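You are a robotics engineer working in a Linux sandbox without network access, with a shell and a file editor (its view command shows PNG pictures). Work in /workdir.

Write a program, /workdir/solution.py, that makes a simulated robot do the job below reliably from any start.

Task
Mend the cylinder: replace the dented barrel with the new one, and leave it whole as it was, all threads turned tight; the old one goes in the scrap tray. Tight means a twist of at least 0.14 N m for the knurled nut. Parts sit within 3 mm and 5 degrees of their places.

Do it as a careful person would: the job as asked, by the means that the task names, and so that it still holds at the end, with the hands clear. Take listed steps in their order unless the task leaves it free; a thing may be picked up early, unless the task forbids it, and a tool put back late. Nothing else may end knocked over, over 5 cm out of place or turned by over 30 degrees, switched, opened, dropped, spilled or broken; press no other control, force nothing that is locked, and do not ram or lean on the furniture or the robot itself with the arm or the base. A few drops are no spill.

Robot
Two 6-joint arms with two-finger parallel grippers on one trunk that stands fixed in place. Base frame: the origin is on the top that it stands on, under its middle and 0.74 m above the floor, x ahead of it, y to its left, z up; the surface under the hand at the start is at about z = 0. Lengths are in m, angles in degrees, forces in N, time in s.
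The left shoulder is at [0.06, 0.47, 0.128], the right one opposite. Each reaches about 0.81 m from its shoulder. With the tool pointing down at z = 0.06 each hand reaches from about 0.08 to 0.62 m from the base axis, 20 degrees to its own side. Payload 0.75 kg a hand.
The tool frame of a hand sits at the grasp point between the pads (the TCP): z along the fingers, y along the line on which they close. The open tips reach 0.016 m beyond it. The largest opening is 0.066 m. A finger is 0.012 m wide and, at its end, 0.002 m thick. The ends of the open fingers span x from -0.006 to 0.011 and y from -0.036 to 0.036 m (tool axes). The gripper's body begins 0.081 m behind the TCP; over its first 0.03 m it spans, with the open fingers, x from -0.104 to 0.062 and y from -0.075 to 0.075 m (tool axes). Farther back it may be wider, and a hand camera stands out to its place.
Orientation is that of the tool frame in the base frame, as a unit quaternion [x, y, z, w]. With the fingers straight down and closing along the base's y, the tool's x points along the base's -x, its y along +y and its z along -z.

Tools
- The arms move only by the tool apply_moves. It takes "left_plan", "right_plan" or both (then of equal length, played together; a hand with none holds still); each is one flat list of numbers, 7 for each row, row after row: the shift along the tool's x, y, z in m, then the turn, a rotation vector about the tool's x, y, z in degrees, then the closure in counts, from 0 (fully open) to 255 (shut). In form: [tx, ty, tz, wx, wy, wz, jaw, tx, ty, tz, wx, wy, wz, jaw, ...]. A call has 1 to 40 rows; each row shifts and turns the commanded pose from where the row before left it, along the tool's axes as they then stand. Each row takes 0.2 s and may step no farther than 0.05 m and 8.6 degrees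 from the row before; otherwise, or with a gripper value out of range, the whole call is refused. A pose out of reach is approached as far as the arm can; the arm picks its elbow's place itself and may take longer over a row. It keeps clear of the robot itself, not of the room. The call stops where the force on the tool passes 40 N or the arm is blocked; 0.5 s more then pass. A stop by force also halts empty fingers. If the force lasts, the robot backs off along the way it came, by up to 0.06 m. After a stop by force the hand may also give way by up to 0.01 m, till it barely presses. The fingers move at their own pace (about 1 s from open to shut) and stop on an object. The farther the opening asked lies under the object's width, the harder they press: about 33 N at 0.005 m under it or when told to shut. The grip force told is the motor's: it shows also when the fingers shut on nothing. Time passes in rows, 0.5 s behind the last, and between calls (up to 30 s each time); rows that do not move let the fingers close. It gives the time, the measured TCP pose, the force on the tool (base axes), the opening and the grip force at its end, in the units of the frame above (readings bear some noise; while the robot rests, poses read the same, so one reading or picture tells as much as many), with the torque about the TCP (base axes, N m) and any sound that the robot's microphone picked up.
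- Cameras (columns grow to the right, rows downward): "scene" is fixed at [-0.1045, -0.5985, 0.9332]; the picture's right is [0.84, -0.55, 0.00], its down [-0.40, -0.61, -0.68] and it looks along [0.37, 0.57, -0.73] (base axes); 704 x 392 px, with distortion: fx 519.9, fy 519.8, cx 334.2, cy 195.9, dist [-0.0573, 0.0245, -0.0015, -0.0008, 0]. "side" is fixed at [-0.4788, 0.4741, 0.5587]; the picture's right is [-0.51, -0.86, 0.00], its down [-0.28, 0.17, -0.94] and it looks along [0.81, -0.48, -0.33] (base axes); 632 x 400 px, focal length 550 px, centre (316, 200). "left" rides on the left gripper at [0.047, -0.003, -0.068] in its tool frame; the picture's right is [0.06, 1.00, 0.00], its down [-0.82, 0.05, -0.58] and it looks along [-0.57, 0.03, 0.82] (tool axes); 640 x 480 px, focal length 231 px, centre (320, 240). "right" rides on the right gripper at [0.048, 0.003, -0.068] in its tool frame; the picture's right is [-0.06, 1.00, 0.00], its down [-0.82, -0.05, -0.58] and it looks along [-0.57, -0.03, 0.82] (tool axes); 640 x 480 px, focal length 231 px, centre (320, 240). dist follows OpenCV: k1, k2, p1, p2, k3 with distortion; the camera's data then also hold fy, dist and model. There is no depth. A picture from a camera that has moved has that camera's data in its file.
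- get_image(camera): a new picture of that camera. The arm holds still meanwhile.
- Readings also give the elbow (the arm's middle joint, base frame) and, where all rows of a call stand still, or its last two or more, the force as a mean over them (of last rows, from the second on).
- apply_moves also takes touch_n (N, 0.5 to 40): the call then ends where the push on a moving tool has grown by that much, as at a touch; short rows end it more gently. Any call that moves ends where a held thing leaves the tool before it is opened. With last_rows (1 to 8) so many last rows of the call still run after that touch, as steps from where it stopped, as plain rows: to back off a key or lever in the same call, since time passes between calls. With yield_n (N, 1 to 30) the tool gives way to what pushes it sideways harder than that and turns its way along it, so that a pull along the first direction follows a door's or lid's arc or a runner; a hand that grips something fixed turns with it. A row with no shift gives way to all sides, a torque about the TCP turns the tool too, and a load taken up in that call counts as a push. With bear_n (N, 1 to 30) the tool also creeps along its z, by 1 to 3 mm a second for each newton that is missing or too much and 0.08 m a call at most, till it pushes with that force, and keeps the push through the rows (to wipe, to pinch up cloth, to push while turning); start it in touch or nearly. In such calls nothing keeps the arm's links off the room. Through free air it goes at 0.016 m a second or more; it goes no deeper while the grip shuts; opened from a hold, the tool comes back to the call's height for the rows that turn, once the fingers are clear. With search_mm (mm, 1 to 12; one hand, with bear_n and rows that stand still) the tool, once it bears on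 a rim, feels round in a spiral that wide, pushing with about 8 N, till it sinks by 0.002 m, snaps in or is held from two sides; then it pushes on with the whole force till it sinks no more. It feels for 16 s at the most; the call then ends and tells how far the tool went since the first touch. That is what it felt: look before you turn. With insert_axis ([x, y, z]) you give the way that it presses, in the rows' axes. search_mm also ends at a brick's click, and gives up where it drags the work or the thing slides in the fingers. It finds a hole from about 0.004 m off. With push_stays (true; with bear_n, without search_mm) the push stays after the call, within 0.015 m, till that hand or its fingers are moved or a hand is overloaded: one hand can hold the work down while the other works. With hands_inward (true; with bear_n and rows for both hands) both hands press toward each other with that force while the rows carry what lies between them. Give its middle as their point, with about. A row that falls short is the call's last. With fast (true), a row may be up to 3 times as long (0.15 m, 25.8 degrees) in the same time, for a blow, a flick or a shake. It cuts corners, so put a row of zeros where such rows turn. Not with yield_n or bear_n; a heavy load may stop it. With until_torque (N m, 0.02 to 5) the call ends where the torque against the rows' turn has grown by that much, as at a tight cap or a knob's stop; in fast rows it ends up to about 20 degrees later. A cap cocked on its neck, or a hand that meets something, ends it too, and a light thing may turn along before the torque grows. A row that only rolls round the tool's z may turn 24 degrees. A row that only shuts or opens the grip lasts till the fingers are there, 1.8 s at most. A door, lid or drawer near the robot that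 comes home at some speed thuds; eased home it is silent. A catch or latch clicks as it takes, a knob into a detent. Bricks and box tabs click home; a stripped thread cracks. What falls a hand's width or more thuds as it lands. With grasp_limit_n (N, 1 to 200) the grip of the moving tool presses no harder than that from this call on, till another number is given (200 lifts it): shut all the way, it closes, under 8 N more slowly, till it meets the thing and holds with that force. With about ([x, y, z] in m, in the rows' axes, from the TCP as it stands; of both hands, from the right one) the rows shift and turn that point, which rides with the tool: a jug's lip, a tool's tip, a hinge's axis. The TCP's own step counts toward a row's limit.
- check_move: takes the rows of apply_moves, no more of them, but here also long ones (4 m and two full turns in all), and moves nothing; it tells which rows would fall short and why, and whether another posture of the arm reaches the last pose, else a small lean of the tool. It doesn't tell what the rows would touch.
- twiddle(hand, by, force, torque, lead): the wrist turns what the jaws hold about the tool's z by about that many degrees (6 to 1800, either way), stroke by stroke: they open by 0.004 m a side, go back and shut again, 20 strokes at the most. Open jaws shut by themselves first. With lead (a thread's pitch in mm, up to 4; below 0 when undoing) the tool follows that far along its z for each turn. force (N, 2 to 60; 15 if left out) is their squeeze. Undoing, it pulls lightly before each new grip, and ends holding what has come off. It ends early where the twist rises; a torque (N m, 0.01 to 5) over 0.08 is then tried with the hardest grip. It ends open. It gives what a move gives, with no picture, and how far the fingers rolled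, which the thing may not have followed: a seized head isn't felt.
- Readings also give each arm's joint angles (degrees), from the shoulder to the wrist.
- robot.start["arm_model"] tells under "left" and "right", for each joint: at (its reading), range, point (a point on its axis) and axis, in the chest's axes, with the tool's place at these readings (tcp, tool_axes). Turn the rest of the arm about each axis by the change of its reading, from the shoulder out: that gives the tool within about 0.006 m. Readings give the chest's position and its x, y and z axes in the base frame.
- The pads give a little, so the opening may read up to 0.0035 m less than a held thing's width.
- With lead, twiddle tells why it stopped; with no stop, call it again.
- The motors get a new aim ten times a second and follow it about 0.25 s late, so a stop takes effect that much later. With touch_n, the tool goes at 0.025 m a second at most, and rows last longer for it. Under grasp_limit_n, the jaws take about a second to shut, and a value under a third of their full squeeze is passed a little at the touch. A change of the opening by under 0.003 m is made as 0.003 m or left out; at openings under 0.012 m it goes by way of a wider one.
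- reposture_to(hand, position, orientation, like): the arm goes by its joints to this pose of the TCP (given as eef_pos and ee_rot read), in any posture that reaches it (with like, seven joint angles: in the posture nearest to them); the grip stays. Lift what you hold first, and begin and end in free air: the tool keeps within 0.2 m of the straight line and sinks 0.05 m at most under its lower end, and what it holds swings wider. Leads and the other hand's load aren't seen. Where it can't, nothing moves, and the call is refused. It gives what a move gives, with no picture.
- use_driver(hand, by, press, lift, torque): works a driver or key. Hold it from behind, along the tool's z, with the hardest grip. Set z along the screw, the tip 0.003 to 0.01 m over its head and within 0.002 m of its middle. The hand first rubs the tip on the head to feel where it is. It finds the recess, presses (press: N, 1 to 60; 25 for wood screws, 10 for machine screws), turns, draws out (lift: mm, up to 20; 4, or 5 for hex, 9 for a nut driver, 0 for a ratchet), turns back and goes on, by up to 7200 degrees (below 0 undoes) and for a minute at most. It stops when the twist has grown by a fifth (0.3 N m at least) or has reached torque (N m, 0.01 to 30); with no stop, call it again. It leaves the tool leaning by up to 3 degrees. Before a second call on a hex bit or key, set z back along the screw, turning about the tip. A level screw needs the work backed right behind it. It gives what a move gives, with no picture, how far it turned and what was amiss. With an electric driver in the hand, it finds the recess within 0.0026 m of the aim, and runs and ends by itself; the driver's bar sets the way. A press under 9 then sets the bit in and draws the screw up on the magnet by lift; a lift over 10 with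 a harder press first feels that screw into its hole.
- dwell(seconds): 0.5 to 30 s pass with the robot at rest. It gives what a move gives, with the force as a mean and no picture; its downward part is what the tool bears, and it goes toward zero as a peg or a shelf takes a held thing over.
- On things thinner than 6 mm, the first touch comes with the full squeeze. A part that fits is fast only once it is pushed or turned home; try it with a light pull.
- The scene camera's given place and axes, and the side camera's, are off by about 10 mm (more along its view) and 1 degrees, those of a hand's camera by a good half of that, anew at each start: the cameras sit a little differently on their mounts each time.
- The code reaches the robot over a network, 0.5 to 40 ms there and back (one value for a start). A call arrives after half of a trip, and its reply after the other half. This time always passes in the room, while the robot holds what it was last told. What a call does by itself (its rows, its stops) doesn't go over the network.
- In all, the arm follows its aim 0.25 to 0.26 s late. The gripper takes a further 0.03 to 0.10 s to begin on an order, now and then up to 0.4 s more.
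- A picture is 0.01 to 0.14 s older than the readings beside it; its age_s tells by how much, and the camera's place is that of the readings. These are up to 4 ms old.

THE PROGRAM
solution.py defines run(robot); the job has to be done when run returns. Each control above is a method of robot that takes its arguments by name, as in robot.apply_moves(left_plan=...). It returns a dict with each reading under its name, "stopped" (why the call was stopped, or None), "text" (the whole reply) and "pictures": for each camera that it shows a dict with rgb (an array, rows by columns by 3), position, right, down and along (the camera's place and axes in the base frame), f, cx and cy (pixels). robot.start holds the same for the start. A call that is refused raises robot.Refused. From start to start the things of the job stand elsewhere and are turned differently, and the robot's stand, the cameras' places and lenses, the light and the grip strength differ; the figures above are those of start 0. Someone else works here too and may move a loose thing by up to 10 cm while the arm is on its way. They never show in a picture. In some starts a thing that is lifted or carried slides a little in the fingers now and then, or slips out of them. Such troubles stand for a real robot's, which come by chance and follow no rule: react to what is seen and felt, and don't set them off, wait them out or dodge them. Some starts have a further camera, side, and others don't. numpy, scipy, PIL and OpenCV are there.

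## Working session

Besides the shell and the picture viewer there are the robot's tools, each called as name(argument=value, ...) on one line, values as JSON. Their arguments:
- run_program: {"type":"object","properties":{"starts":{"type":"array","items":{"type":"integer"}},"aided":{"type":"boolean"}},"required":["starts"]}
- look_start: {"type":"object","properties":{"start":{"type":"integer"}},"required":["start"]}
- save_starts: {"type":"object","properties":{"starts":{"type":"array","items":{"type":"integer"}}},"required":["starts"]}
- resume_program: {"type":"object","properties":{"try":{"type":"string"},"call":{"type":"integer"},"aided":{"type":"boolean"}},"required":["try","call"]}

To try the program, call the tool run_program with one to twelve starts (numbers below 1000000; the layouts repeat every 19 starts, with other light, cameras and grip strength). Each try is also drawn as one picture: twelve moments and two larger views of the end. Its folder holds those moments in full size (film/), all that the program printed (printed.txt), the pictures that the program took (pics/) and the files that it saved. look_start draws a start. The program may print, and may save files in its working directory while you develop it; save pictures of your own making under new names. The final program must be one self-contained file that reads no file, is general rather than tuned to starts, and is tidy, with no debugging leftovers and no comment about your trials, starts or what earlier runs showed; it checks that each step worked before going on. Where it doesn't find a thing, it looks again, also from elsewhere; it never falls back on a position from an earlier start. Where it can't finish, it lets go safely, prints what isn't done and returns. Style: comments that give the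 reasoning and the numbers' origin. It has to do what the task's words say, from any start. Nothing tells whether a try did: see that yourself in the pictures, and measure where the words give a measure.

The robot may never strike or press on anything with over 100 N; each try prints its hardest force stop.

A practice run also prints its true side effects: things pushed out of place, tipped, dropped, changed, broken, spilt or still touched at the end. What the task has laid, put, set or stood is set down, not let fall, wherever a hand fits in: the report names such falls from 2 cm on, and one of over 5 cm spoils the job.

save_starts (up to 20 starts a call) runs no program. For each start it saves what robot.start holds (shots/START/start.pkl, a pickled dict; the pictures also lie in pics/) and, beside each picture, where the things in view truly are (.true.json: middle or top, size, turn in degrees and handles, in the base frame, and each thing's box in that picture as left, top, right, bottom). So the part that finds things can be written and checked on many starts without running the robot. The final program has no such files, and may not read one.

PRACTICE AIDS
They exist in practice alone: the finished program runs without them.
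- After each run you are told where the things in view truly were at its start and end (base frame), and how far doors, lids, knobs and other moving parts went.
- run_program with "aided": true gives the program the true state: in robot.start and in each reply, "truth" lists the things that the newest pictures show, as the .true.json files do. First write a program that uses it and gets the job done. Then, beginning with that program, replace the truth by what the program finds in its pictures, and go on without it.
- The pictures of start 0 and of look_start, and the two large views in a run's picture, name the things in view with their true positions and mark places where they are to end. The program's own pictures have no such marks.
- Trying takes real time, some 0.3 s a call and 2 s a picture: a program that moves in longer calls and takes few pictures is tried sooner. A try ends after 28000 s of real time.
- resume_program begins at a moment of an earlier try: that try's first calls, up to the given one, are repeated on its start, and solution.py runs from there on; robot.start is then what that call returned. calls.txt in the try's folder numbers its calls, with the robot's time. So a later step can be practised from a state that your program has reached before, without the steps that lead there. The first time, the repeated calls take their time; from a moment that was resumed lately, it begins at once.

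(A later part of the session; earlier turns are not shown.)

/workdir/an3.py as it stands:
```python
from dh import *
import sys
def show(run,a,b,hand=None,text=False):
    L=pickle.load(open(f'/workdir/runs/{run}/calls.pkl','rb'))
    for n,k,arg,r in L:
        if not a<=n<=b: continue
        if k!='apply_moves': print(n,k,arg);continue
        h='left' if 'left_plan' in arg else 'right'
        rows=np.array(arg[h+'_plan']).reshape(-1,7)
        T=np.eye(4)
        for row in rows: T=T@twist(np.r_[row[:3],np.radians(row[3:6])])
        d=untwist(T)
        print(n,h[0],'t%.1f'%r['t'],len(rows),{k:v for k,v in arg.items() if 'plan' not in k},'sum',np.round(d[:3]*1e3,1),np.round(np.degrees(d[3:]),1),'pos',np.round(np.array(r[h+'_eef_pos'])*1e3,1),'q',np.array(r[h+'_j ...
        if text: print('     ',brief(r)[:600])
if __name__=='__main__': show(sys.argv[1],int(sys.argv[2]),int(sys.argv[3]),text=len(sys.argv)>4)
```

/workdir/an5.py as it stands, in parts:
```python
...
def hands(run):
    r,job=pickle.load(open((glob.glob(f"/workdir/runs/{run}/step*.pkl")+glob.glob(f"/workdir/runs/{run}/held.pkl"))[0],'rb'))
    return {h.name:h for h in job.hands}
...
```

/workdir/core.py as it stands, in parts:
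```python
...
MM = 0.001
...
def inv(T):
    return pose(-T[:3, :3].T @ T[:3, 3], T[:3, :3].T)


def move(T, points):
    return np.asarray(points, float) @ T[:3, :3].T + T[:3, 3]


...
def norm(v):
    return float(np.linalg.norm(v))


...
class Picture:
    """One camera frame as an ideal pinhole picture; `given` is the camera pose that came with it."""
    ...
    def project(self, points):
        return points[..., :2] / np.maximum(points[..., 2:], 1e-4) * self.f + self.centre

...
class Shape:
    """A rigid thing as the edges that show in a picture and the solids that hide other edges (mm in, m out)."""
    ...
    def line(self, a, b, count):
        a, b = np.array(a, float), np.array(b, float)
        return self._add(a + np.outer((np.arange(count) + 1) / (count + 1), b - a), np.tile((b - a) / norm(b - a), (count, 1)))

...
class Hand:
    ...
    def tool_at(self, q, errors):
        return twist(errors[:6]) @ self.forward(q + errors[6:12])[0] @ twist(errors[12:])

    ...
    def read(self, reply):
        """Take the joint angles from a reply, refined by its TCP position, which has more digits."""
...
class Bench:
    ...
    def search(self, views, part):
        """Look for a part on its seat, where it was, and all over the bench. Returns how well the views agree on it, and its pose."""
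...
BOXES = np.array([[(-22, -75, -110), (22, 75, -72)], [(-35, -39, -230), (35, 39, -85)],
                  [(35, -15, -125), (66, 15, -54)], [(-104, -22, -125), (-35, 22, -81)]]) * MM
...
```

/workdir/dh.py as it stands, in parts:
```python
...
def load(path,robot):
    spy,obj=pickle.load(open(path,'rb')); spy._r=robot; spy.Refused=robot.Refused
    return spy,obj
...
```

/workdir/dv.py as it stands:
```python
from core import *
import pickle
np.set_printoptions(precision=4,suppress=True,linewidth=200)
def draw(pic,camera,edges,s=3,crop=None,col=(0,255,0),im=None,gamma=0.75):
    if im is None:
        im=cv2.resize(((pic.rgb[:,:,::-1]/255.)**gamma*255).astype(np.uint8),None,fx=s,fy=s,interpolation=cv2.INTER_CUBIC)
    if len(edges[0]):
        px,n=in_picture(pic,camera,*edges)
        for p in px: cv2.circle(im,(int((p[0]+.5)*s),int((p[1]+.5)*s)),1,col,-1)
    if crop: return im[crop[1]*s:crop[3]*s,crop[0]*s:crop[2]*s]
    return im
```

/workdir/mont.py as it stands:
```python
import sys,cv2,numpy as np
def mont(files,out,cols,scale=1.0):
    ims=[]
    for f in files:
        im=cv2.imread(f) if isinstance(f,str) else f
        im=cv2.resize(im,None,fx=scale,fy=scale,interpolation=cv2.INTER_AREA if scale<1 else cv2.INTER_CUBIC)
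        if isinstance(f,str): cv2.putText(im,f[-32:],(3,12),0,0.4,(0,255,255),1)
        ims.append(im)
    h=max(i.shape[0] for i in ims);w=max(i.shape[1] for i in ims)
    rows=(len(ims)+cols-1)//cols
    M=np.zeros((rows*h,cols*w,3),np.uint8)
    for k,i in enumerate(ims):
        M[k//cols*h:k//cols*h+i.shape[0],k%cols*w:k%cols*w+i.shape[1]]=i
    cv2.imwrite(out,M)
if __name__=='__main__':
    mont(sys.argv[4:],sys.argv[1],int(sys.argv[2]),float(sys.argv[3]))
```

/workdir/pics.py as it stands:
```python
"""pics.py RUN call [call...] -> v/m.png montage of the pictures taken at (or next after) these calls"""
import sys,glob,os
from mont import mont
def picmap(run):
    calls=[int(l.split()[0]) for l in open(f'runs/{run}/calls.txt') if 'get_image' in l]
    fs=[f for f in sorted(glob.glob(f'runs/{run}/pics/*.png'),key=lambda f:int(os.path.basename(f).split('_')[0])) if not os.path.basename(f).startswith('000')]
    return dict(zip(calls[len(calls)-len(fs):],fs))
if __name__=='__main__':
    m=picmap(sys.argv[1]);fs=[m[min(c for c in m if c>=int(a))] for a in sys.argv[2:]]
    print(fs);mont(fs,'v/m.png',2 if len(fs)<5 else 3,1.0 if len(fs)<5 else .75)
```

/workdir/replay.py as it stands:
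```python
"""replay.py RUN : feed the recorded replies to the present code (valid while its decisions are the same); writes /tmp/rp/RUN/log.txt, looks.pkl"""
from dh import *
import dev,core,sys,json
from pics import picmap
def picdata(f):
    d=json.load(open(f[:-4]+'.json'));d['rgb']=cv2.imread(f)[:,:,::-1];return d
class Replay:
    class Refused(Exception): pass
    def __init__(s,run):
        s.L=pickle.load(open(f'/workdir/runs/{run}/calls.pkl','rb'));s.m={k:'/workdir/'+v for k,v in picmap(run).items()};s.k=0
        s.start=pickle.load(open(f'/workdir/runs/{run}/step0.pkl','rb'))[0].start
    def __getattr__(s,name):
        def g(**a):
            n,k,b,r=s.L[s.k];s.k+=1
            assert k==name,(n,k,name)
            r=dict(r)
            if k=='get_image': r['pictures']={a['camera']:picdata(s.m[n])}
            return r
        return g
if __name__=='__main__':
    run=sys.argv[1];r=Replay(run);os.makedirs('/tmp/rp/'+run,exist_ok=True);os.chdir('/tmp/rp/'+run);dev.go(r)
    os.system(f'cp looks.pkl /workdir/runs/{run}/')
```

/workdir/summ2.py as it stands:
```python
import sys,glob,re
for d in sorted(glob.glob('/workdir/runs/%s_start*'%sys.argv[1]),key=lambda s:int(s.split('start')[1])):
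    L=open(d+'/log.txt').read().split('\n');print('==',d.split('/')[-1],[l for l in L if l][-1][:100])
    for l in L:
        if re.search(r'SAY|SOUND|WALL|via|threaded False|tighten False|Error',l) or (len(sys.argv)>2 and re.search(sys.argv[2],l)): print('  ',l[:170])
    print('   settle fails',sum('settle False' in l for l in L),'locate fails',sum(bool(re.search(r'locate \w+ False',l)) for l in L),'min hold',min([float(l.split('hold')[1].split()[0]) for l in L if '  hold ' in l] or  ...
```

run_program(starts=[19,39,21,42,24,27,28,29,30,31,34,35], aided=true)

```text
start 19: the program ran to its end; ended at 921 s after 440 calls; force stops 0; side effects: none; picture: runs/026_start19/film.png
truly, at the start (base frame, m): new barrel middle [0.325, 0.144, 0.035], turned -49.0 degrees; end cover middle [0.235, 0.075, 0.149], turned -90.0 degrees; knurled nut middle [0.212, 0.098, 0.17], turned -90.0 degrees; knurled nut middle [0.258, 0.098, 0.17], turned -90.0 degrees; knurled nut middle [0.212, 0.052, 0.17], turned -90.0 degrees; knurled nut middle [0.258, 0.052, 0.17], turned -90.0 degrees; dented barrel middle [0.235, 0.075, 0.105], turned -90.0 degrees; scrap tray top [0.319, -0.163, 0.004], turned -79.0 degrees; leaflet middle [0.512, 0.198, 0.133], turned -83.0 degrees; blue parts tray middle [0.255, 0.395, 0.008], turned -90.0 degrees; scrap tray middle [0.319, -0.163, 0.018], turned -79.0 degrees
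truly, at the end (base frame, m): new barrel middle [0.267, 0.171, 0.027], turned -99.0 degrees; end cover middle [0.242, 0.243, 0.014], turned -91.0 degrees; knurled nut middle [0.232, 0.366, 0.014], turned 133.0 degrees; knurled nut middle [0.288, 0.428, 0.014], turned 142.0 degrees; knurled nut middle [0.286, 0.366, 0.014], turned 141.0 degrees; knurled nut middle [0.162, 0.249, 0.01], turned 89.0 degrees; dented barrel middle [0.315, -0.162, 0.039], turned -175.0 degrees; scrap tray top [0.319, -0.163, 0.004], turned -79.0 degrees; scrap tray middle [0.319, -0.163, 0.018], turned -79.0 degrees; blue parts tray middle [0.261, 0.399, 0.008], turned -90.0 degrees; leaflet middle [0.512, 0.198, 0.133], turned -83.0 degrees
328 stopped in row 8 (left hand): the held thing left the tool; the commanded pose is now the measured one; looking again
352 the new barrel is nowhere to be seen; looking again
374 the new barrel is nowhere to be seen; looking again
396 the new barrel is nowhere to be seen; looking again
418 the new barrel is nowhere to be seen; looking again
440 the new barrel is nowhere to be seen; looking again
FAIL 440 Trouble('gave up on the new barrel') ['    r=f(s,*a,**k)', '  File "/workdir/core.py", line 1662, in persist']

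start 39: the program ran to its end; ended at 1239 s after 717 calls; force stops 0; side effects: none; picture: runs/026_start39/film.png
truly, at the start (base frame, m): new barrel middle [0.35, 0.018, 0.035], turned 38.0 degrees; end cover middle [0.235, 0.125, 0.149], turned -90.0 degrees; knurled nut middle [0.212, 0.148, 0.17], turned -90.0 degrees; knurled nut middle [0.258, 0.148, 0.17], turned -90.0 degrees; knurled nut middle [0.212, 0.102, 0.17], turned -90.0 degrees; knurled nut middle [0.258, 0.102, 0.17], turned -90.0 degrees; dented barrel middle [0.235, 0.125, 0.105], turned -90.0 degrees; scrap tray top [0.182, -0.144, 0.004], turned -91.0 degrees; leaflet middle [0.578, 0.113, 0.133], turned -74.0 degrees; blue parts tray middle [0.255, 0.445, 0.008], turned -90.0 degrees
truly, at the end (base frame, m): new barrel middle [0.235, 0.125, 0.105], turned 5.0 degrees; end cover middle [0.235, 0.125, 0.148], turned -90.0 degrees; knurled nut middle [0.212, 0.148, 0.17], turned 6.0 degrees; knurled nut middle [0.258, 0.148, 0.17], turned 38.0 degrees; knurled nut middle [0.212, 0.102, 0.17], turned 10.0 degrees; knurled nut middle [0.258, 0.102, 0.17], turned -29.0 degrees; dented barrel middle [0.182, -0.146, 0.039], turned -88.0 degrees; scrap tray top [0.182, -0.144, 0.004], turned -91.0 degrees; blue parts tray middle [0.255, 0.445, 0.008], turned -90.0 degrees

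start 21: the program ran to its end; ended at 1362 s after 795 calls; force stops 0; side effects: none; picture: runs/026_start21/film.png
truly, at the start (base frame, m): new barrel middle [0.234, 0.165, 0.035], turned 92.0 degrees; end cover middle [0.235, 0.025, 0.149], turned -90.0 degrees; knurled nut middle [0.212, 0.048, 0.17], turned -90.0 degrees; knurled nut middle [0.258, 0.048, 0.17], turned -90.0 degrees; knurled nut middle [0.212, 0.002, 0.17], turned -90.0 degrees; knurled nut middle [0.258, 0.002, 0.17], turned -90.0 degrees; dented barrel middle [0.235, 0.025, 0.105], turned -90.0 degrees; scrap tray top [0.236, -0.212, 0.004], turned -100.0 degrees; scrap tray middle [0.236, -0.212, 0.018], turned -100.0 degrees; leaflet middle [0.577, 0.093, 0.133], turned -74.0 degrees; blue parts tray middle [0.255, 0.345, 0.008], turned -90.0 degrees
truly, at the end (base frame, m): new barrel middle [0.235, 0.024, 0.105], turned 52.0 degrees; end cover middle [0.235, 0.024, 0.148], turned -90.0 degrees; knurled nut middle [0.212, 0.048, 0.17], turned 58.0 degrees; knurled nut middle [0.258, 0.048, 0.17], turned 106.0 degrees; knurled nut middle [0.212, 0.002, 0.17], turned -20.0 degrees; knurled nut middle [0.258, 0.002, 0.17], turned 42.0 degrees; dented barrel middle [0.238, -0.212, 0.039], turned -124.0 degrees; scrap tray top [0.237, -0.211, 0.004], turned -100.0 degrees; blue parts tray middle [0.256, 0.345, 0.008], turned -90.0 degrees; scrap tray middle [0.237, -0.211, 0.018], turned -100.0 degrees
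494 the nut 2 is not where it was; looking again

start 42: the program ran to its end; ended at 1333 s after 784 calls; force stops 0; side effects: none; picture: runs/026_start42/film.png
truly, at the start (base frame, m): new barrel middle [0.29, 0.124, 0.035], turned -133.0 degrees; end cover middle [0.185, -0.025, 0.149], turned -90.0 degrees; knurled nut middle [0.162, -0.002, 0.17], turned -90.0 degrees; knurled nut middle [0.208, -0.002, 0.17], turned -90.0 degrees; knurled nut middle [0.162, -0.048, 0.17], turned -90.0 degrees; knurled nut middle [0.208, -0.048, 0.17], turned -90.0 degrees; dented barrel middle [0.185, -0.025, 0.105], turned -90.0 degrees; scrap tray top [0.089, -0.203, 0.004], turned -96.0 degrees; leaflet middle [0.484, -0.139, 0.133], turned -88.0 degrees; scrap tray middle [0.089, -0.203, 0.018], turned -96.0 degrees; blue parts tray middle [0.205, 0.295, 0.008], turned -90.0 degrees
truly, at the end (base frame, m): new barrel middle [0.185, -0.025, 0.105], turned -166.0 degrees; end cover middle [0.185, -0.025, 0.148], turned -90.0 degrees; knurled nut middle [0.162, -0.002, 0.17], turned -18.0 degrees; knurled nut middle [0.208, -0.002, 0.17], turned 25.0 degrees; knurled nut middle [0.162, -0.048, 0.17], turned 68.0 degrees; knurled nut middle [0.208, -0.048, 0.17], turned 35.0 degrees; dented barrel middle [0.09, -0.197, 0.039], turned -51.0 degrees; scrap tray top [0.089, -0.203, 0.004], turned -96.0 degrees; blue parts tray middle [0.205, 0.295, 0.008], turned -90.0 degrees; leaflet middle [0.484, -0.139, 0.133], turned -88.0 degrees

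start 24: the program ran to its end; ended at 1248 s after 687 calls; force stops 0; side effects: none; picture: runs/026_start24/film.png
truly, at the start (base frame, m): new barrel middle [0.374, 0.068, 0.035], turned 3.0 degrees; end cover middle [0.235, 0.125, 0.149], turned -90.0 degrees; knurled nut middle [0.212, 0.148, 0.17], turned -90.0 degrees; knurled nut middle [0.258, 0.148, 0.17], turned -90.0 degrees; knurled nut middle [0.212, 0.102, 0.17], turned -90.0 degrees; knurled nut middle [0.258, 0.102, 0.17], turned -90.0 degrees; dented barrel middle [0.235, 0.125, 0.105], turned -90.0 degrees; scrap tray top [0.139, -0.159, 0.004], turned -87.0 degrees; blue parts tray middle [0.255, 0.445, 0.008], turned -90.0 degrees; leaflet middle [0.587, 0.13, 0.133], turned -91.0 degrees
truly, at the end (base frame, m): new barrel middle [0.235, 0.124, 0.105], turned -36.0 degrees; end cover middle [0.236, 0.125, 0.148], turned -90.0 degrees; knurled nut middle [0.212, 0.148, 0.17], turned 17.0 degrees; knurled nut middle [0.258, 0.148, 0.17], turned 7.0 degrees; knurled nut middle [0.212, 0.102, 0.17], turned 20.0 degrees; knurled nut middle [0.258, 0.102, 0.17], turned 30.0 degrees; dented barrel middle [0.146, -0.161, 0.039], turned -24.0 degrees; scrap tray top [0.139, -0.159, 0.004], turned -87.0 degrees; blue parts tray middle [0.255, 0.445, 0.008], turned -90.0 degrees
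442 the nut 2 is not where it was; looking again

start 27: the program ran to its end; ended at 1269 s after 728 calls; force stops 0; side effects: none; picture: runs/026_start27/film.png
truly, at the start (base frame, m): new barrel middle [0.176, 0.126, 0.035], turned 127.0 degrees; end cover middle [0.185, -0.025, 0.149], turned -90.0 degrees; knurled nut middle [0.162, -0.002, 0.17], turned -90.0 degrees; knurled nut middle [0.208, -0.002, 0.17], turned -90.0 degrees; knurled nut middle [0.162, -0.048, 0.17], turned -90.0 degrees; knurled nut middle [0.208, -0.048, 0.17], turned -90.0 degrees; dented barrel middle [0.185, -0.025, 0.105], turned -90.0 degrees; scrap tray top [0.23, -0.218, 0.004], turned -111.0 degrees; leaflet middle [0.479, -0.15, 0.133], turned -88.0 degrees; scrap tray middle [0.23, -0.218, 0.018], turned -111.0 degrees; blue parts tray middle [0.205, 0.295, 0.008], turned -90.0 degrees
truly, at the end (base frame, m): new barrel middle [0.185, -0.025, 0.105], turned 109.0 degrees; end cover middle [0.185, -0.026, 0.148], turned -90.0 degrees; knurled nut middle [0.162, -0.002, 0.17], turned -78.0 degrees; knurled nut middle [0.208, -0.002, 0.17], turned 5.0 degrees; knurled nut middle [0.162, -0.048, 0.17], turned 55.0 degrees; knurled nut middle [0.208, -0.048, 0.17], turned 70.0 degrees; dented barrel middle [0.23, -0.217, 0.039], turned -127.0 degrees; scrap tray top [0.23, -0.217, 0.004], turned -111.0 degrees; blue parts tray middle [0.205, 0.295, 0.008], turned -90.0 degrees; scrap tray middle [0.23, -0.217, 0.018], turned -111.0 degrees; leaflet middle [0.479, -0.15, 0.133], turned -88.0 degrees

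start 28: the program ran to its end; ended at 1298 s after 768 calls; force stops 0; side effects: none; picture: runs/026_start28/film.png
truly, at the start (base frame, m): new barrel middle [0.322, 0.047, 0.035], turned -112.0 degrees; end cover middle [0.235, 0.125, 0.149], turned -90.0 degrees; knurled nut middle [0.212, 0.148, 0.17], turned -90.0 degrees; knurled nut middle [0.258, 0.148, 0.17], turned -90.0 degrees; knurled nut middle [0.212, 0.102, 0.17], turned -90.0 degrees; knurled nut middle [0.258, 0.102, 0.17], turned -90.0 degrees; dented barrel middle [0.235, 0.125, 0.105], turned -90.0 degrees; scrap tray top [0.162, -0.163, 0.004], turned -82.0 degrees; leaflet middle [0.504, 0.21, 0.133], turned -88.0 degrees; blue parts tray middle [0.255, 0.445, 0.008], turned -90.0 degrees
truly, at the end (base frame, m): new barrel middle [0.235, 0.125, 0.105], turned -124.0 degrees; end cover middle [0.236, 0.124, 0.148], turned -90.0 degrees; knurled nut middle [0.212, 0.148, 0.17], turned -22.0 degrees; knurled nut middle [0.258, 0.148, 0.17], turned 35.0 degrees; knurled nut middle [0.212, 0.102, 0.17], turned 43.0 degrees; knurled nut middle [0.258, 0.102, 0.17], turned 36.0 degrees; dented barrel middle [0.163, -0.164, 0.039], turned -109.0 degrees; scrap tray top [0.162, -0.163, 0.004], turned -82.0 degrees; blue parts tray middle [0.256, 0.445, 0.008], turned -90.0 degrees; leaflet middle [0.504, 0.21, 0.133], turned -88.0 degrees

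start 29: the program ran to its end; ended at 1269 s after 726 calls; force stops 0; side effects: none; picture: runs/026_start29/film.png
truly, at the start (base frame, m): new barrel middle [0.327, 0.123, 0.035], turned -169.0 degrees; end cover middle [0.235, 0.025, 0.149], turned -90.0 degrees; knurled nut middle [0.212, 0.048, 0.17], turned -90.0 degrees; knurled nut middle [0.258, 0.048, 0.17], turned -90.0 degrees; knurled nut middle [0.212, 0.002, 0.17], turned -90.0 degrees; knurled nut middle [0.258, 0.002, 0.17], turned -90.0 degrees; dented barrel middle [0.235, 0.025, 0.105], turned -90.0 degrees; scrap tray top [0.154, -0.158, 0.004], turned -109.0 degrees; scrap tray middle [0.154, -0.158, 0.018], turned -109.0 degrees; leaflet middle [0.589, 0.136, 0.133], turned -91.0 degrees; blue parts tray middle [0.255, 0.345, 0.008], turned -90.0 degrees
truly, at the end (base frame, m): new barrel middle [0.235, 0.025, 0.105], turned 164.0 degrees; end cover middle [0.235, 0.025, 0.148], turned -90.0 degrees; knurled nut middle [0.212, 0.048, 0.17], turned 21.0 degrees; knurled nut middle [0.258, 0.048, 0.17], turned 24.0 degrees; knurled nut middle [0.212, 0.002, 0.17], turned 15.0 degrees; knurled nut middle [0.258, 0.002, 0.17], turned 15.0 degrees; dented barrel middle [0.156, -0.156, 0.039], turned -110.0 degrees; scrap tray top [0.154, -0.158, 0.004], turned -110.0 degrees; blue parts tray middle [0.256, 0.344, 0.008], turned -90.0 degrees

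start 30: the program ran to its end; ended at 1312 s after 766 calls; force stops 0; side effects: none; picture: runs/026_start30/film.png
truly, at the start (base frame, m): new barrel middle [0.33, 0.116, 0.035], turned -7.0 degrees; end cover middle [0.235, 0.025, 0.149], turned -90.0 degrees; knurled nut middle [0.212, 0.048, 0.17], turned -90.0 degrees; knurled nut middle [0.258, 0.048, 0.17], turned -90.0 degrees; knurled nut middle [0.212, 0.002, 0.17], turned -90.0 degrees; knurled nut middle [0.258, 0.002, 0.17], turned -90.0 degrees; dented barrel middle [0.235, 0.025, 0.105], turned -90.0 degrees; scrap tray top [0.275, -0.236, 0.004], turned -59.0 degrees; scrap tray middle [0.275, -0.236, 0.018], turned -59.0 degrees; leaflet middle [0.556, 0.068, 0.133], turned -89.0 degrees; blue parts tray middle [0.255, 0.345, 0.008], turned -90.0 degrees
truly, at the end (base frame, m): new barrel middle [0.235, 0.025, 0.105], turned -28.0 degrees; end cover middle [0.236, 0.025, 0.148], turned -90.0 degrees; knurled nut middle [0.212, 0.048, 0.17], turned 27.0 degrees; knurled nut middle [0.258, 0.048, 0.17], turned 8.0 degrees; knurled nut middle [0.212, 0.002, 0.17], turned 25.0 degrees; knurled nut middle [0.258, 0.002, 0.17], turned -19.0 degrees; dented barrel middle [0.277, -0.238, 0.039], turned -131.0 degrees; scrap tray top [0.275, -0.235, 0.004], turned -59.0 degrees; blue parts tray middle [0.255, 0.345, 0.008], turned -90.0 degrees; scrap tray middle [0.275, -0.235, 0.018], turned -59.0 degrees

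start 31: the program ran to its end; ended at 1243 s after 696 calls; force stops 0; side effects: none; picture: runs/026_start31/film.png
truly, at the start (base frame, m): new barrel middle [0.333, 0.11, 0.035], turned -66.0 degrees; end cover middle [0.235, 0.125, 0.149], turned -90.0 degrees; knurled nut middle [0.212, 0.148, 0.17], turned -90.0 degrees; knurled nut middle [0.258, 0.148, 0.17], turned -90.0 degrees; knurled nut middle [0.212, 0.102, 0.17], turned -90.0 degrees; knurled nut middle [0.258, 0.102, 0.17], turned -90.0 degrees; dented barrel middle [0.235, 0.125, 0.105], turned -90.0 degrees; scrap tray top [0.225, -0.17, 0.004], turned -97.0 degrees; leaflet middle [0.552, 0.024, 0.133], turned -80.0 degrees; blue parts tray middle [0.255, 0.445, 0.008], turned -90.0 degrees; scrap tray middle [0.225, -0.17, 0.018], turned -97.0 degrees
truly, at the end (base frame, m): new barrel middle [0.235, 0.125, 0.105], turned -120.0 degrees; end cover middle [0.235, 0.125, 0.148], turned -90.0 degrees; knurled nut middle [0.212, 0.148, 0.17], turned 45.0 degrees; knurled nut middle [0.258, 0.148, 0.17], turned 40.0 degrees; knurled nut middle [0.212, 0.102, 0.17], turned 12.0 degrees; knurled nut middle [0.258, 0.102, 0.17], turned -31.0 degrees; dented barrel middle [0.226, -0.173, 0.039], turned -76.0 degrees; scrap tray top [0.225, -0.17, 0.004], turned -97.0 degrees; blue parts tray middle [0.255, 0.445, 0.008], turned -90.0 degrees; scrap tray middle [0.225, -0.17, 0.018], turned -97.0 degrees

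start 34: the program ran to its end; ended at 1273 s after 719 calls; force stops 0; side effects: none; picture: runs/026_start34/film.png
truly, at the start (base frame, m): new barrel middle [0.299, -0.003, 0.035], turned -100.0 degrees; end cover middle [0.165, 0.075, 0.149], turned 90.0 degrees; knurled nut middle [0.188, 0.052, 0.17], turned 90.0 degrees; knurled nut middle [0.142, 0.052, 0.17], turned 90.0 degrees; knurled nut middle [0.188, 0.098, 0.17], turned 90.0 degrees; knurled nut middle [0.142, 0.098, 0.17], turned 90.0 degrees; dented barrel middle [0.165, 0.075, 0.105], turned 90.0 degrees; scrap tray top [0.265, 0.226, 0.004], turned 126.0 degrees; scrap tray middle [0.265, 0.226, 0.018], turned 126.0 degrees; blue parts tray middle [0.145, -0.245, 0.008], turned 90.0 degrees
truly, at the end (base frame, m): new barrel middle [0.165, 0.075, 0.105], turned -132.0 degrees; end cover middle [0.165, 0.075, 0.148], turned 90.0 degrees; knurled nut middle [0.188, 0.052, 0.17], turned 177.0 degrees; knurled nut middle [0.142, 0.052, 0.17], turned -145.0 degrees; knurled nut middle [0.188, 0.098, 0.17], turned -145.0 degrees; knurled nut middle [0.142, 0.098, 0.17], turned -78.0 degrees; dented barrel middle [0.263, 0.225, 0.039], turned 130.0 degrees; scrap tray top [0.265, 0.225, 0.004], turned 126.0 degrees; scrap tray middle [0.265, 0.225, 0.018], turned 126.0 degrees; blue parts tray middle [0.145, -0.245, 0.008], turned 90.0 degrees

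start 35: the program ran to its end; ended at 1191 s after 673 calls; force stops 0; side effects: none; picture: runs/026_start35/film.png
truly, at the start (base frame, m): new barrel middle [0.277, 0.306, 0.035], turned -84.0 degrees; end cover middle [0.235, 0.125, 0.149], turned -90.0 degrees; knurled nut middle [0.212, 0.148, 0.17], turned -90.0 degrees; knurled nut middle [0.258, 0.148, 0.17], turned -90.0 degrees; knurled nut middle [0.212, 0.102, 0.17], turned -90.0 degrees; knurled nut middle [0.258, 0.102, 0.17], turned -90.0 degrees; dented barrel middle [0.235, 0.125, 0.105], turned -90.0 degrees; scrap tray top [0.162, -0.131, 0.004], turned -104.0 degrees; blue parts tray middle [0.255, 0.445, 0.008], turned -90.0 degrees; leaflet middle [0.558, 0.046, 0.133], turned -100.0 degrees
truly, at the end (base frame, m): new barrel middle [0.235, 0.125, 0.105], turned -138.0 degrees; end cover middle [0.236, 0.124, 0.148], turned -90.0 degrees; knurled nut middle [0.212, 0.148, 0.17], turned 29.0 degrees; knurled nut middle [0.258, 0.148, 0.17], turned 44.0 degrees; knurled nut middle [0.212, 0.102, 0.17], turned 21.0 degrees; knurled nut middle [0.258, 0.102, 0.17], turned 28.0 degrees; dented barrel middle [0.17, -0.131, 0.039], turned -101.0 degrees; scrap tray top [0.162, -0.131, 0.004], turned -104.0 degrees; blue parts tray middle [0.255, 0.445, 0.008], turned -90.0 degrees
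```

```bash
cd /workdir; awk '/STEP 6/,0' runs/026_start19/log.txt | head -24; python3 an3.py 026_start19 318 332 t | cut -c1-400; python3 summ2.py 026 | grep -v "^==.*END" | head -60
```

```text
310 t584 STEP 6 new barrel onto the cylinder
310 t584  TAKE new barrel left turn 0 tilt 0  (0.329 0.135 0.0000 1)
315 t596    confirm new barrel True 0.87 [-0.0 -0.8 0.0|0.0 0.0 0.0] False (0.329 0.134 0.0000 1)
317 t598    confirm new barrel True 0.84 [0.2 0.1 0.2|0.0 0.0 0.0] False (0.329 0.134 0.0002 1)
325 t606   felt 0.0 6 off [ 0.3 -0.1 -0.9]
328 t611 SAY stopped in row 8 (left hand): the held thing left the tool; the commanded pose is now the measured one; looking again
328 t611  RECOVER 0.0
330 t614  SURVEY
333 t618    locate left True 0.84 [0.2 0.3 0.1|0.1 -0.0 -0.0]
335 t625    locate left True 0.79 [-0.1 -0.2 0.4|0.2 -0.0 0.0]
337 t632    locate left True 0.87 [0.3 0.3 -0.2|-0.0 0.1 -0.1]
339 t635    locate left True 0.79 [0.4 -0.3 -0.6|-0.0 0.1 -0.1]
341 t638    locate left True 0.85 [0.1 -0.2 0.8|0.0 0.0 0.0]
341 t638  surveyed ['(0.327 -0.172 0.0000 -77)', '(0.260 0.387 0.0000 -88)'] (0.241 0.064 0.0000 1) (0.004 -0.016 0.0000 0)
341 t638   search new barrel 0.56 (0.426 0.311 0.0004 1)
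341 t638  SURVEY
344 t650    locate right True 0.81 [-0.3 -0.2 -0.1|-0.1 -0.1 0.0]
352 t670    locate right True 0.81 [-0.4 0.5 -0.3|0.0 0.0 -0.0]
352 t670  surveyed ['(0.330 -0.176 0.0000 -77)', '(0.260 0.387 0.0000 -88)'] (0.241 0.064 0.0000 1) (0.004 -0.016 0.0000 0)
352 t670   search new barrel 0.52 (0.426 0.311 0.0004 1)
352 t670 SAY the new barrel is nowhere to be seen; looking again
352 t670  RECOVER 0.0632
353 t679  SURVEY
355 t681    locate right True 0.78 [-0.1 -0.1 -0.0|-0.0 0.0 0.0]
318 l t598.4 2 {} sum [ 0.5  0.7 -6.8] [ 0.2 -0.2 -0.1] pos [330.3 151.3  90.8] q [51.  17.5 93.2 -2.9 72.2 54.5] F [-2.7, 2.9, -1.1] 
      
319 l t599.4 2 {} sum [-1.4 -2.3 -2. ] [ 0.7 -0.5 -0. ] pos [329.8 149.9  90.7] q [51.2 17.5 93.2 -2.9 71.9 54.5] F [-0.7, 1.2, -0.5] 
      
320 l t600.5 3 {} sum [ 1.   2.2 14.4] [-1.   0.5 -0.1] pos [330.5 148.7  85.6] q [51.2 18.  93.6 -3.  71.  54.5] F [0.3, -1.7, 2.4] 
      
321 l t601.6 3 {} sum [-0.1  1.3  6.2] [-0.1  0.1 -0.1] pos [330.3 149.6  79.3] q [51.2 18.3 94.3 -3.  69.9 54.5] F [0.8, -0.6, 2.7] 
      
322 l t602.7 3 {} sum [ 0.8 -0.5  5.1] [ 0.  -0.   0.1] pos [330.1 149.8  74.3] q [51.2 18.6 95.  -3.1 68.9 54.5] F [0.4, -1.6, 2.5] 
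      
323 l t603.8 3 {} sum [ 0.2 -0.2  5.2] [ 0.1  0.2 -0.2] pos [329.6 150.6  69.1] q [51.2 18.8 95.6 -3.1 68.  54.5] F [0.4, -2.0, 3.3] 
      
324 l t604.9 3 {} sum [ 0.5 -0.8  5.3] [0.  0.  0.1] pos [329.5 150.8  62.8] q [51.2 19.4 96.1 -3.1 67.  54.6] F [1.5, -0.4, 3.8] 
      
325 l t606.0 3 {} sum [-0.  -0.5  4.9] [ 0.  -0.1  0.2] pos [330.1 150.2  57.7] q [51.2 19.9 96.3 -3.1 66.2 54.8] F [1.7, -0.7, 2.3] 
      
326 l t607.7 2 {} sum [0. 0. 0.] [0. 0. 0.] pos [330.  150.5  57.1] q [51.2 19.9 96.5 -3.2 66.1 54.8] F [0.6, 0.7, 7.5] 
      
327 l t610.2 9 {} sum [  -2.1    5.1 -104.4] [ 1.9 -1.5 -0.5] pos [329.4 150.  137.1] q [51.3 14.6 88.3 -2.9 79.3 54.2] F [1.1, 0.1, 0.4] stopped in row 8 (left hand): 
      stopped in row 8 (left hand): the held thing left the tool; the commanded pose is now the measured one
328 reposture_to {'hand': 'left', 'position': [0.32948356907381265, 0.15039820087409175, 0.14929373764613654], 'like': [51.179379492299326, 12.980161675699566, 0.0, 88.19520829875407, -2.815338793518481, 79.3746898877306, 54.22651561639483], 'orientation': [-0.02229505611595936, 0.999442426324086, 0.01842102913320741, 0.01668630042531548]}
329 l t612.6 2 {} sum [0. 0. 0.] [0. 0. 0.] pos [329.4 150.1 137.2] q [51.3 14.5 88.3 -2.9 79.4 54.2] F [1.2, -0.5, -0.3] 
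      
330 l t613.9 4 {} sum [ -0.6   1.6 -30. ] [ 0.9 -0.7 -0.2] pos [328.3 150.9 159.7] q [51.3 13.4 85.6 -2.8 83.  54.2] F [-0.8, -0.2, -4.4] 
      
331 l t615.1 3 {} sum [  0.6   2.  -41.4] [ 0.2 -0.1 -0.2] pos [327.1 151.8 201.5] q [51.3 12.4 79.1 -2.8 90.6 54.2] F [-0.2, 0.6, -4.4] 
      
332 l t618.0 12 {} sum [ 113.   -66.3 -108.5] [-1.5  0.6 -2.4] pos [213.3  78.1 316.6] q [ 70.   19.7  45.5  -3.1 117.4  73.7] F [-2.8, 8.7, -7.0] 
      
== 026_start19 core.Trouble: gave up on the new barrel
   328 t611 SAY stopped in row 8 (left hand): the held thing left the tool; the commanded pose is now the measured one; looking again
   352 t670 SAY the new barrel is nowhere to be seen; looking again
   374 t732 SAY the new barrel is nowhere to be seen; looking again
   396 t795 SAY the new barrel is nowhere to be seen; looking again
   418 t858 SAY the new barrel is nowhere to be seen; looking again
   440 t921 SAY the new barrel is nowhere to be seen; looking again
   settle fails 0 locate fails 0 min hold 0.73
   494 t860 SAY the nut 2 is not where it was; looking again
   settle fails 4 locate fails 3 min hold 0.74
   442 t802 SAY the nut 2 is not where it was; looking again
   settle fails 1 locate fails 0 min hold 0.7
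   settle fails 2 locate fails 7 min hold 0.74
   settle fails 4 locate fails 0 min hold 0.74
   settle fails 3 locate fails 0 min hold 0.69
   settle fails 1 locate fails 0 min hold 0.76
   settle fails 3 locate fails 0 min hold 0.68
   settle fails 1 locate fails 0 min hold 0.76
   settle fails 1 locate fails 0 min hold 0.74
   settle fails 2 locate fails 0 min hold 0.73
   settle fails 2 locate fails 0 min hold 0.75
```

View /workdir/runs/026_start19/film.png

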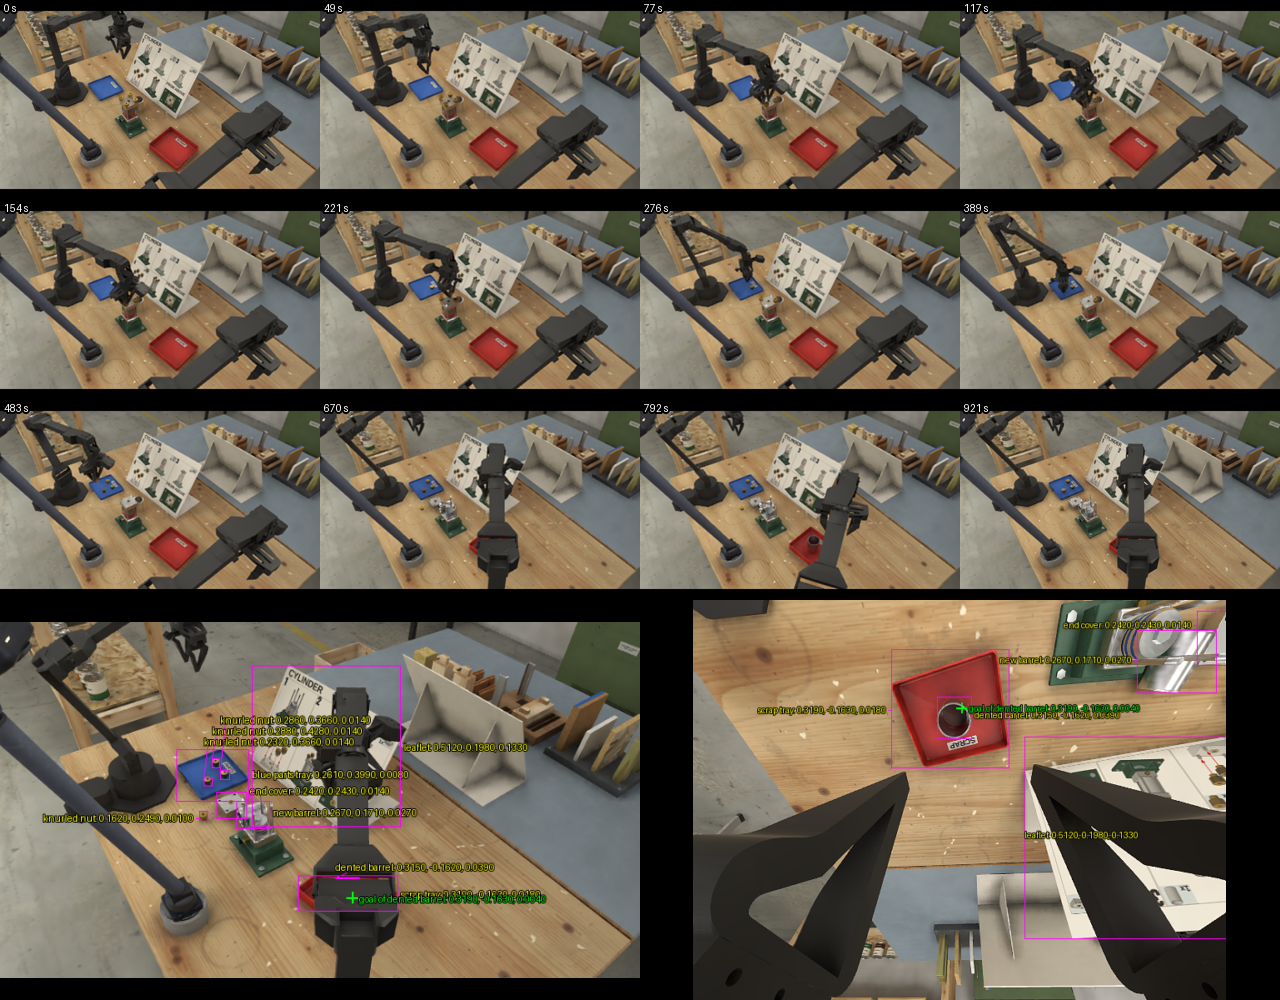

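```bash
cd /workdir && cat > slides.py <<'E'
import glob,re,sys,numpy as np
for d in sorted(sum([glob.glob('/workdir/runs/%s_start*'%r) for r in sys.argv[1:]],[])):
    out=[];part=None
    try: L=open(d+'/log.txt').read().split('\n')
    except: continue
    for l in L:
        m=re.search(r'TAKE (.*?) (left|right)',l)
        if m: part=m.group(1);k=0
        m=re.search(r'hold ([\d.]+) \[(.*)\|(.*)\]',l)
        if m:
            k+=1;v=np.array((m.group(2)+' '+m.group(3)).split(),float)
            if np.linalg.norm(v[:3])>(3 if k==1 else 1.8) or abs(v[4])>2.5: out.append('%s:%s#%d(%.0f,%.0f,%.0f°)'%(l.split()[0],part[:5].replace(' ',''),k,v[0],v[2],v[4]))
        if 'left the tool' in l or 'slipped' in l: out.append('%s:%s OUT'%(l.split()[0],part))
    print(d.split('/')[-1],' '.join(out))
E
python3 slides.py 021 025 026; grep -n "left the tool" -B3 runs/021_start0/log.txt | cut -c1-150; python3 an3.py 021_start0 1 900 | grep -B2 "stopped in" | cut -c1-170
```

```text
021_start0 177:nut3#2(0,2,-1°) 308:dented barrel OUT 350:dented barrel OUT 418:newb#2(-0,3,3°) 559:nut1#5(-1,-0,9°) 570:nut1#7(-3,0,12°) 583:nut1#9(-1,-0,5°) 718:nut2#2(-0,2,3°) 764:nut2#9(-1,-1,4°)
021_start15 
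021_start3 385:newb#1(0,8,8°)
021_start4 
025_start13 
025_start14 
025_start18 320:newb#1(4,1,1°) 446:nut1#5(-2,-0,13°)
025_start3 
025_start6 75:nut1#2(-0,12,1°)
025_start7 
026_start19 328:new barrel OUT
026_start21 
026_start24 
026_start27 587:nut3#1(4,0,2°)
026_start28 
026_start29 248:endc#2(-0,3,2°)
026_start30 
026_start31 349:endc#2(-0,5,4°)
026_start34 
026_start35 
026_start39 
026_start42 
123-288 t552    confirm dented barrel True 0.88 [0.0 0.0 0.0|0.0 0.0 0.0] True rise 0.0
124-298 t562   felt 0.0 6 off [-0.6 -0.1  0.3]
125-306 t570   felt 0.0 7 off [-0.1  0.3 -0.3]
126:308 t575 SAY stopped in row 13 (right hand): the held thing left the tool; the commanded pose is now the measured one; looking again
--
138-332 t616   felt 0.0 6 off [0.2 0.7 0.5]
139-342 t626    settle True 10 [0.5 -0.1 1.3|-0.1 0.1 0.3]
140-348 t632   felt 0.0 5 off [-0.6  0.  -0. ]
141:350 t634 SAY stopped in row 6 (right hand): the held thing left the tool; the commanded pose is now the measured one; looking again
305 r t569.4 2 {} sum [-0.4 -0.1 -0.4] [ 0.  -0.1 -0. ] pos [235.1  72.5 132.5] q [ 68.   24.6  79.9  16.3  46.3 -33.5] F [-0.6, -0.7, -5.6] 
306 r t570.5 3 {} sum [-1.7 -0.8 -3. ] [0.2 0.  0.2] pos [235.6  73.1 136.1] q [ 68.   24.5  79.3  16.3  46.9 -33.5] F [0.3, 1.8, -5.3] 
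307 r t574.1 19 {} sum [-47.8  -3.8 -69. ] [-0.2  2.   0.8] pos [237.9  71.4 212.2] q [ 67.7  22.2  68.5  13.8  59.3 -29.4] F [0.7, 0.7, -0.3] stopped in row 13 (right ha
--
347 r t630.8 2 {} sum [3.9 0.4 2.6] [0.1 0.2 0.6] pos [235.2  72.7 132.7] q [ 68.1  24.4  80.2  16.3  45.7 -33.7] F [3.5, 7.1, -0.6] 
348 r t631.7 2 {} sum [-6.1 -1.3 -6.3] [ 0.1 -0.2 -0.3] pos [235.   72.8 136.5] q [ 68.   24.4  79.4  16.2  46.9 -33.1] F [-0.6, -0.2, -4.7] 
349 r t633.6 19 {} sum [-48.1  -4.  -68.7] [-0.2  2.   0.7] pos [236.3  72.5 159.6] q [ 67.9  23.5  76.3  15.1  50.7 -31.6] F [0.5, 1.2, 1.7] stopped in row 6 (right hand
--
663 l t1050.3 40 {'until_torque': 0.08} sum [0. 0. 0.] [  0.   0. -24.] pos [220.4  56.9 174.5] q [  70.2   19.2   74.3   -3.2   89.7 -167.4] F [2.1, -2.5, 3.4] 
664 l t1054.8 18 {} sum [0. 0. 0.] [ 0.  0. 24.] pos [219.5  56.5 174.2] q [ 70.3  19.2  74.3  -3.1  89.8 168.1] F [0.9, -0.2, -0.4] 
665 l t1062.7 40 {'until_torque': 0.08} sum [0. 0. 0.] [  0.   0. -24.] pos [220.4  59.2 173.7] q [ 70.2  19.2  74.4  -3.3  90.2 -29.3] F [1.3, -4.0, 4.1] stopped in row 
```

```bash
cd /workdir && cp -r src src_026 && cat > t12.py <<'E'
from dh import *
spy,job=pickle.load(open('runs/026_start19/step0.pkl','rb'))
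h=job.hands[0];print(h.name,np.degrees(h.limits).T,h.hand_length,h.arm_length,h.pivots)
# side camera on the start pose: draw the boxes
from dv import draw
ims=[]
for run in ('026_start19','026_start21','026_start24','026_start27','026_start28','026_start29'):
    spy,job=pickle.load(open(f'runs/{run}/step0.pkl','rb'));print(run,list(spy.start['pictures']))
E
python3 t12.py; ls runs/026_start19/film | head -20; python3 pics.py 026_start19 333 335 337 339 341 344
```

```text
left [[-175.  -104.     2.  -175.  -105.  -175. ]
 [  76.5   70.   178.   175.   126.   175. ]] 0.19971301910491462 0.6058389636672814 [[0.06   0.4699 0.0799]
 [0.06   0.4699 0.1279]
 [0.1049 0.4182 0.426 ]
 [0.2277 0.2766 0.4956]
 [0.2891 0.2057 0.5304]
 [0.2884 0.2067 0.4257]]
026_start19 ['scene', 'right', 'left', 'side']
026_start21 ['scene', 'right', 'left', 'side']
026_start24 ['scene', 'right', 'left', 'side']
026_start27 ['scene', 'right', 'left', 'side']
026_start28 ['scene', 'right', 'left', 'side']
026_start29 ['scene', 'right', 'left', 'side']
00_0s.png
01_49s.png
02_77s.png
03_117s.png
04_154s.png
05_221s.png
06_276s.png
07_389s.png
08_483s.png
09_670s.png
10_792s.png
11_921s.png
['runs/026_start19/pics/377_left.png', 'runs/026_start19/pics/379_left.png', 'runs/026_start19/pics/381_left.png', 'runs/026_start19/pics/384_left.png', 'runs/026_start19/pics/386_left.png', 'runs/026_start19/pics/389_right.png']
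```

View /workdir/v/m.png

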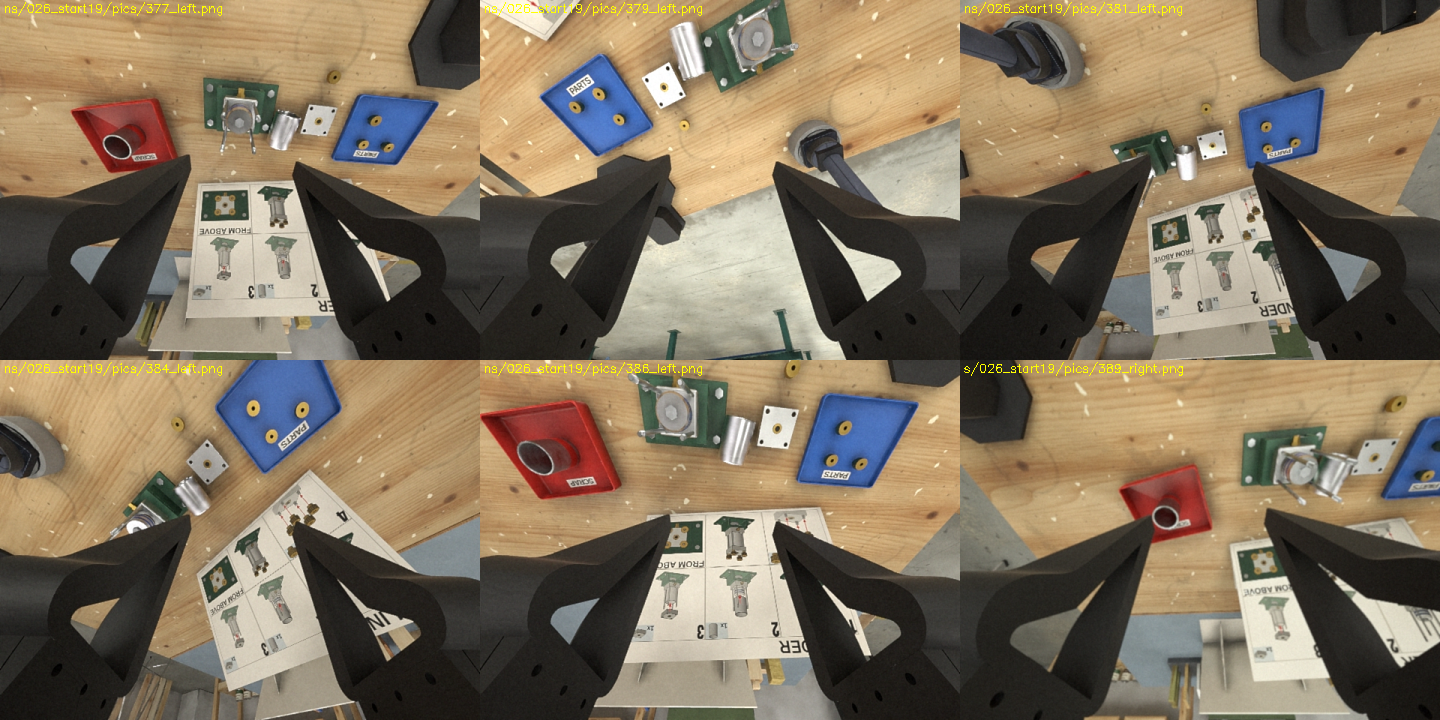

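```bash
cd /workdir && cat > t12.py <<'E'
from lk import *
from dv import draw
from mont import mont
# the right hand as seen by the left camera, and vice versa, is rare; use the scene camera at the start
ims=[]
for run in ('026_start19','026_start21','026_start24'):
    spy,job=pickle.load(open(f'runs/{run}/step0.pkl','rb'))
    for cam,name in (('scene','left'),('side','right'),('side','left')):
        pic=Picture(spy.start['pictures'][cam]);h=[h for h in job.hands if h.name==name][0]
        T=inv(h.base)@h.tool_at(h.rest,h.errors*np.r_[np.ones(12),np.zeros(6)])
        s=Shape()
        for lo,hi in BOXES/MM:
            for y in (lo[1],hi[1]):
                c=[(lo[0],y,lo[2]),(hi[0],y,lo[2]),(hi[0],y,hi[2]),(lo[0],y,hi[2])]
                for k in range(4): s.line(c[k-1],c[k],12)
        s.line((0,33,0),(0,33,16),4).line((0,-33,0),(0,-33,16),4)
        c=pic.project(move(inv(pic.given),move(T,[0,0,-.07]))).astype(int)
        x0,y0=np.clip(c-75,0,[pic.width-150,pic.height-150])
        ims.append(draw(pic,pic.given,(move(T,s.points),s.ways@T[:3,:3].T),3,(x0,y0,x0+150,y0+150),gamma=.5))
mont(ims,'v/m.png',3)
E
python3 t12.py
```

```text
(no output)
```

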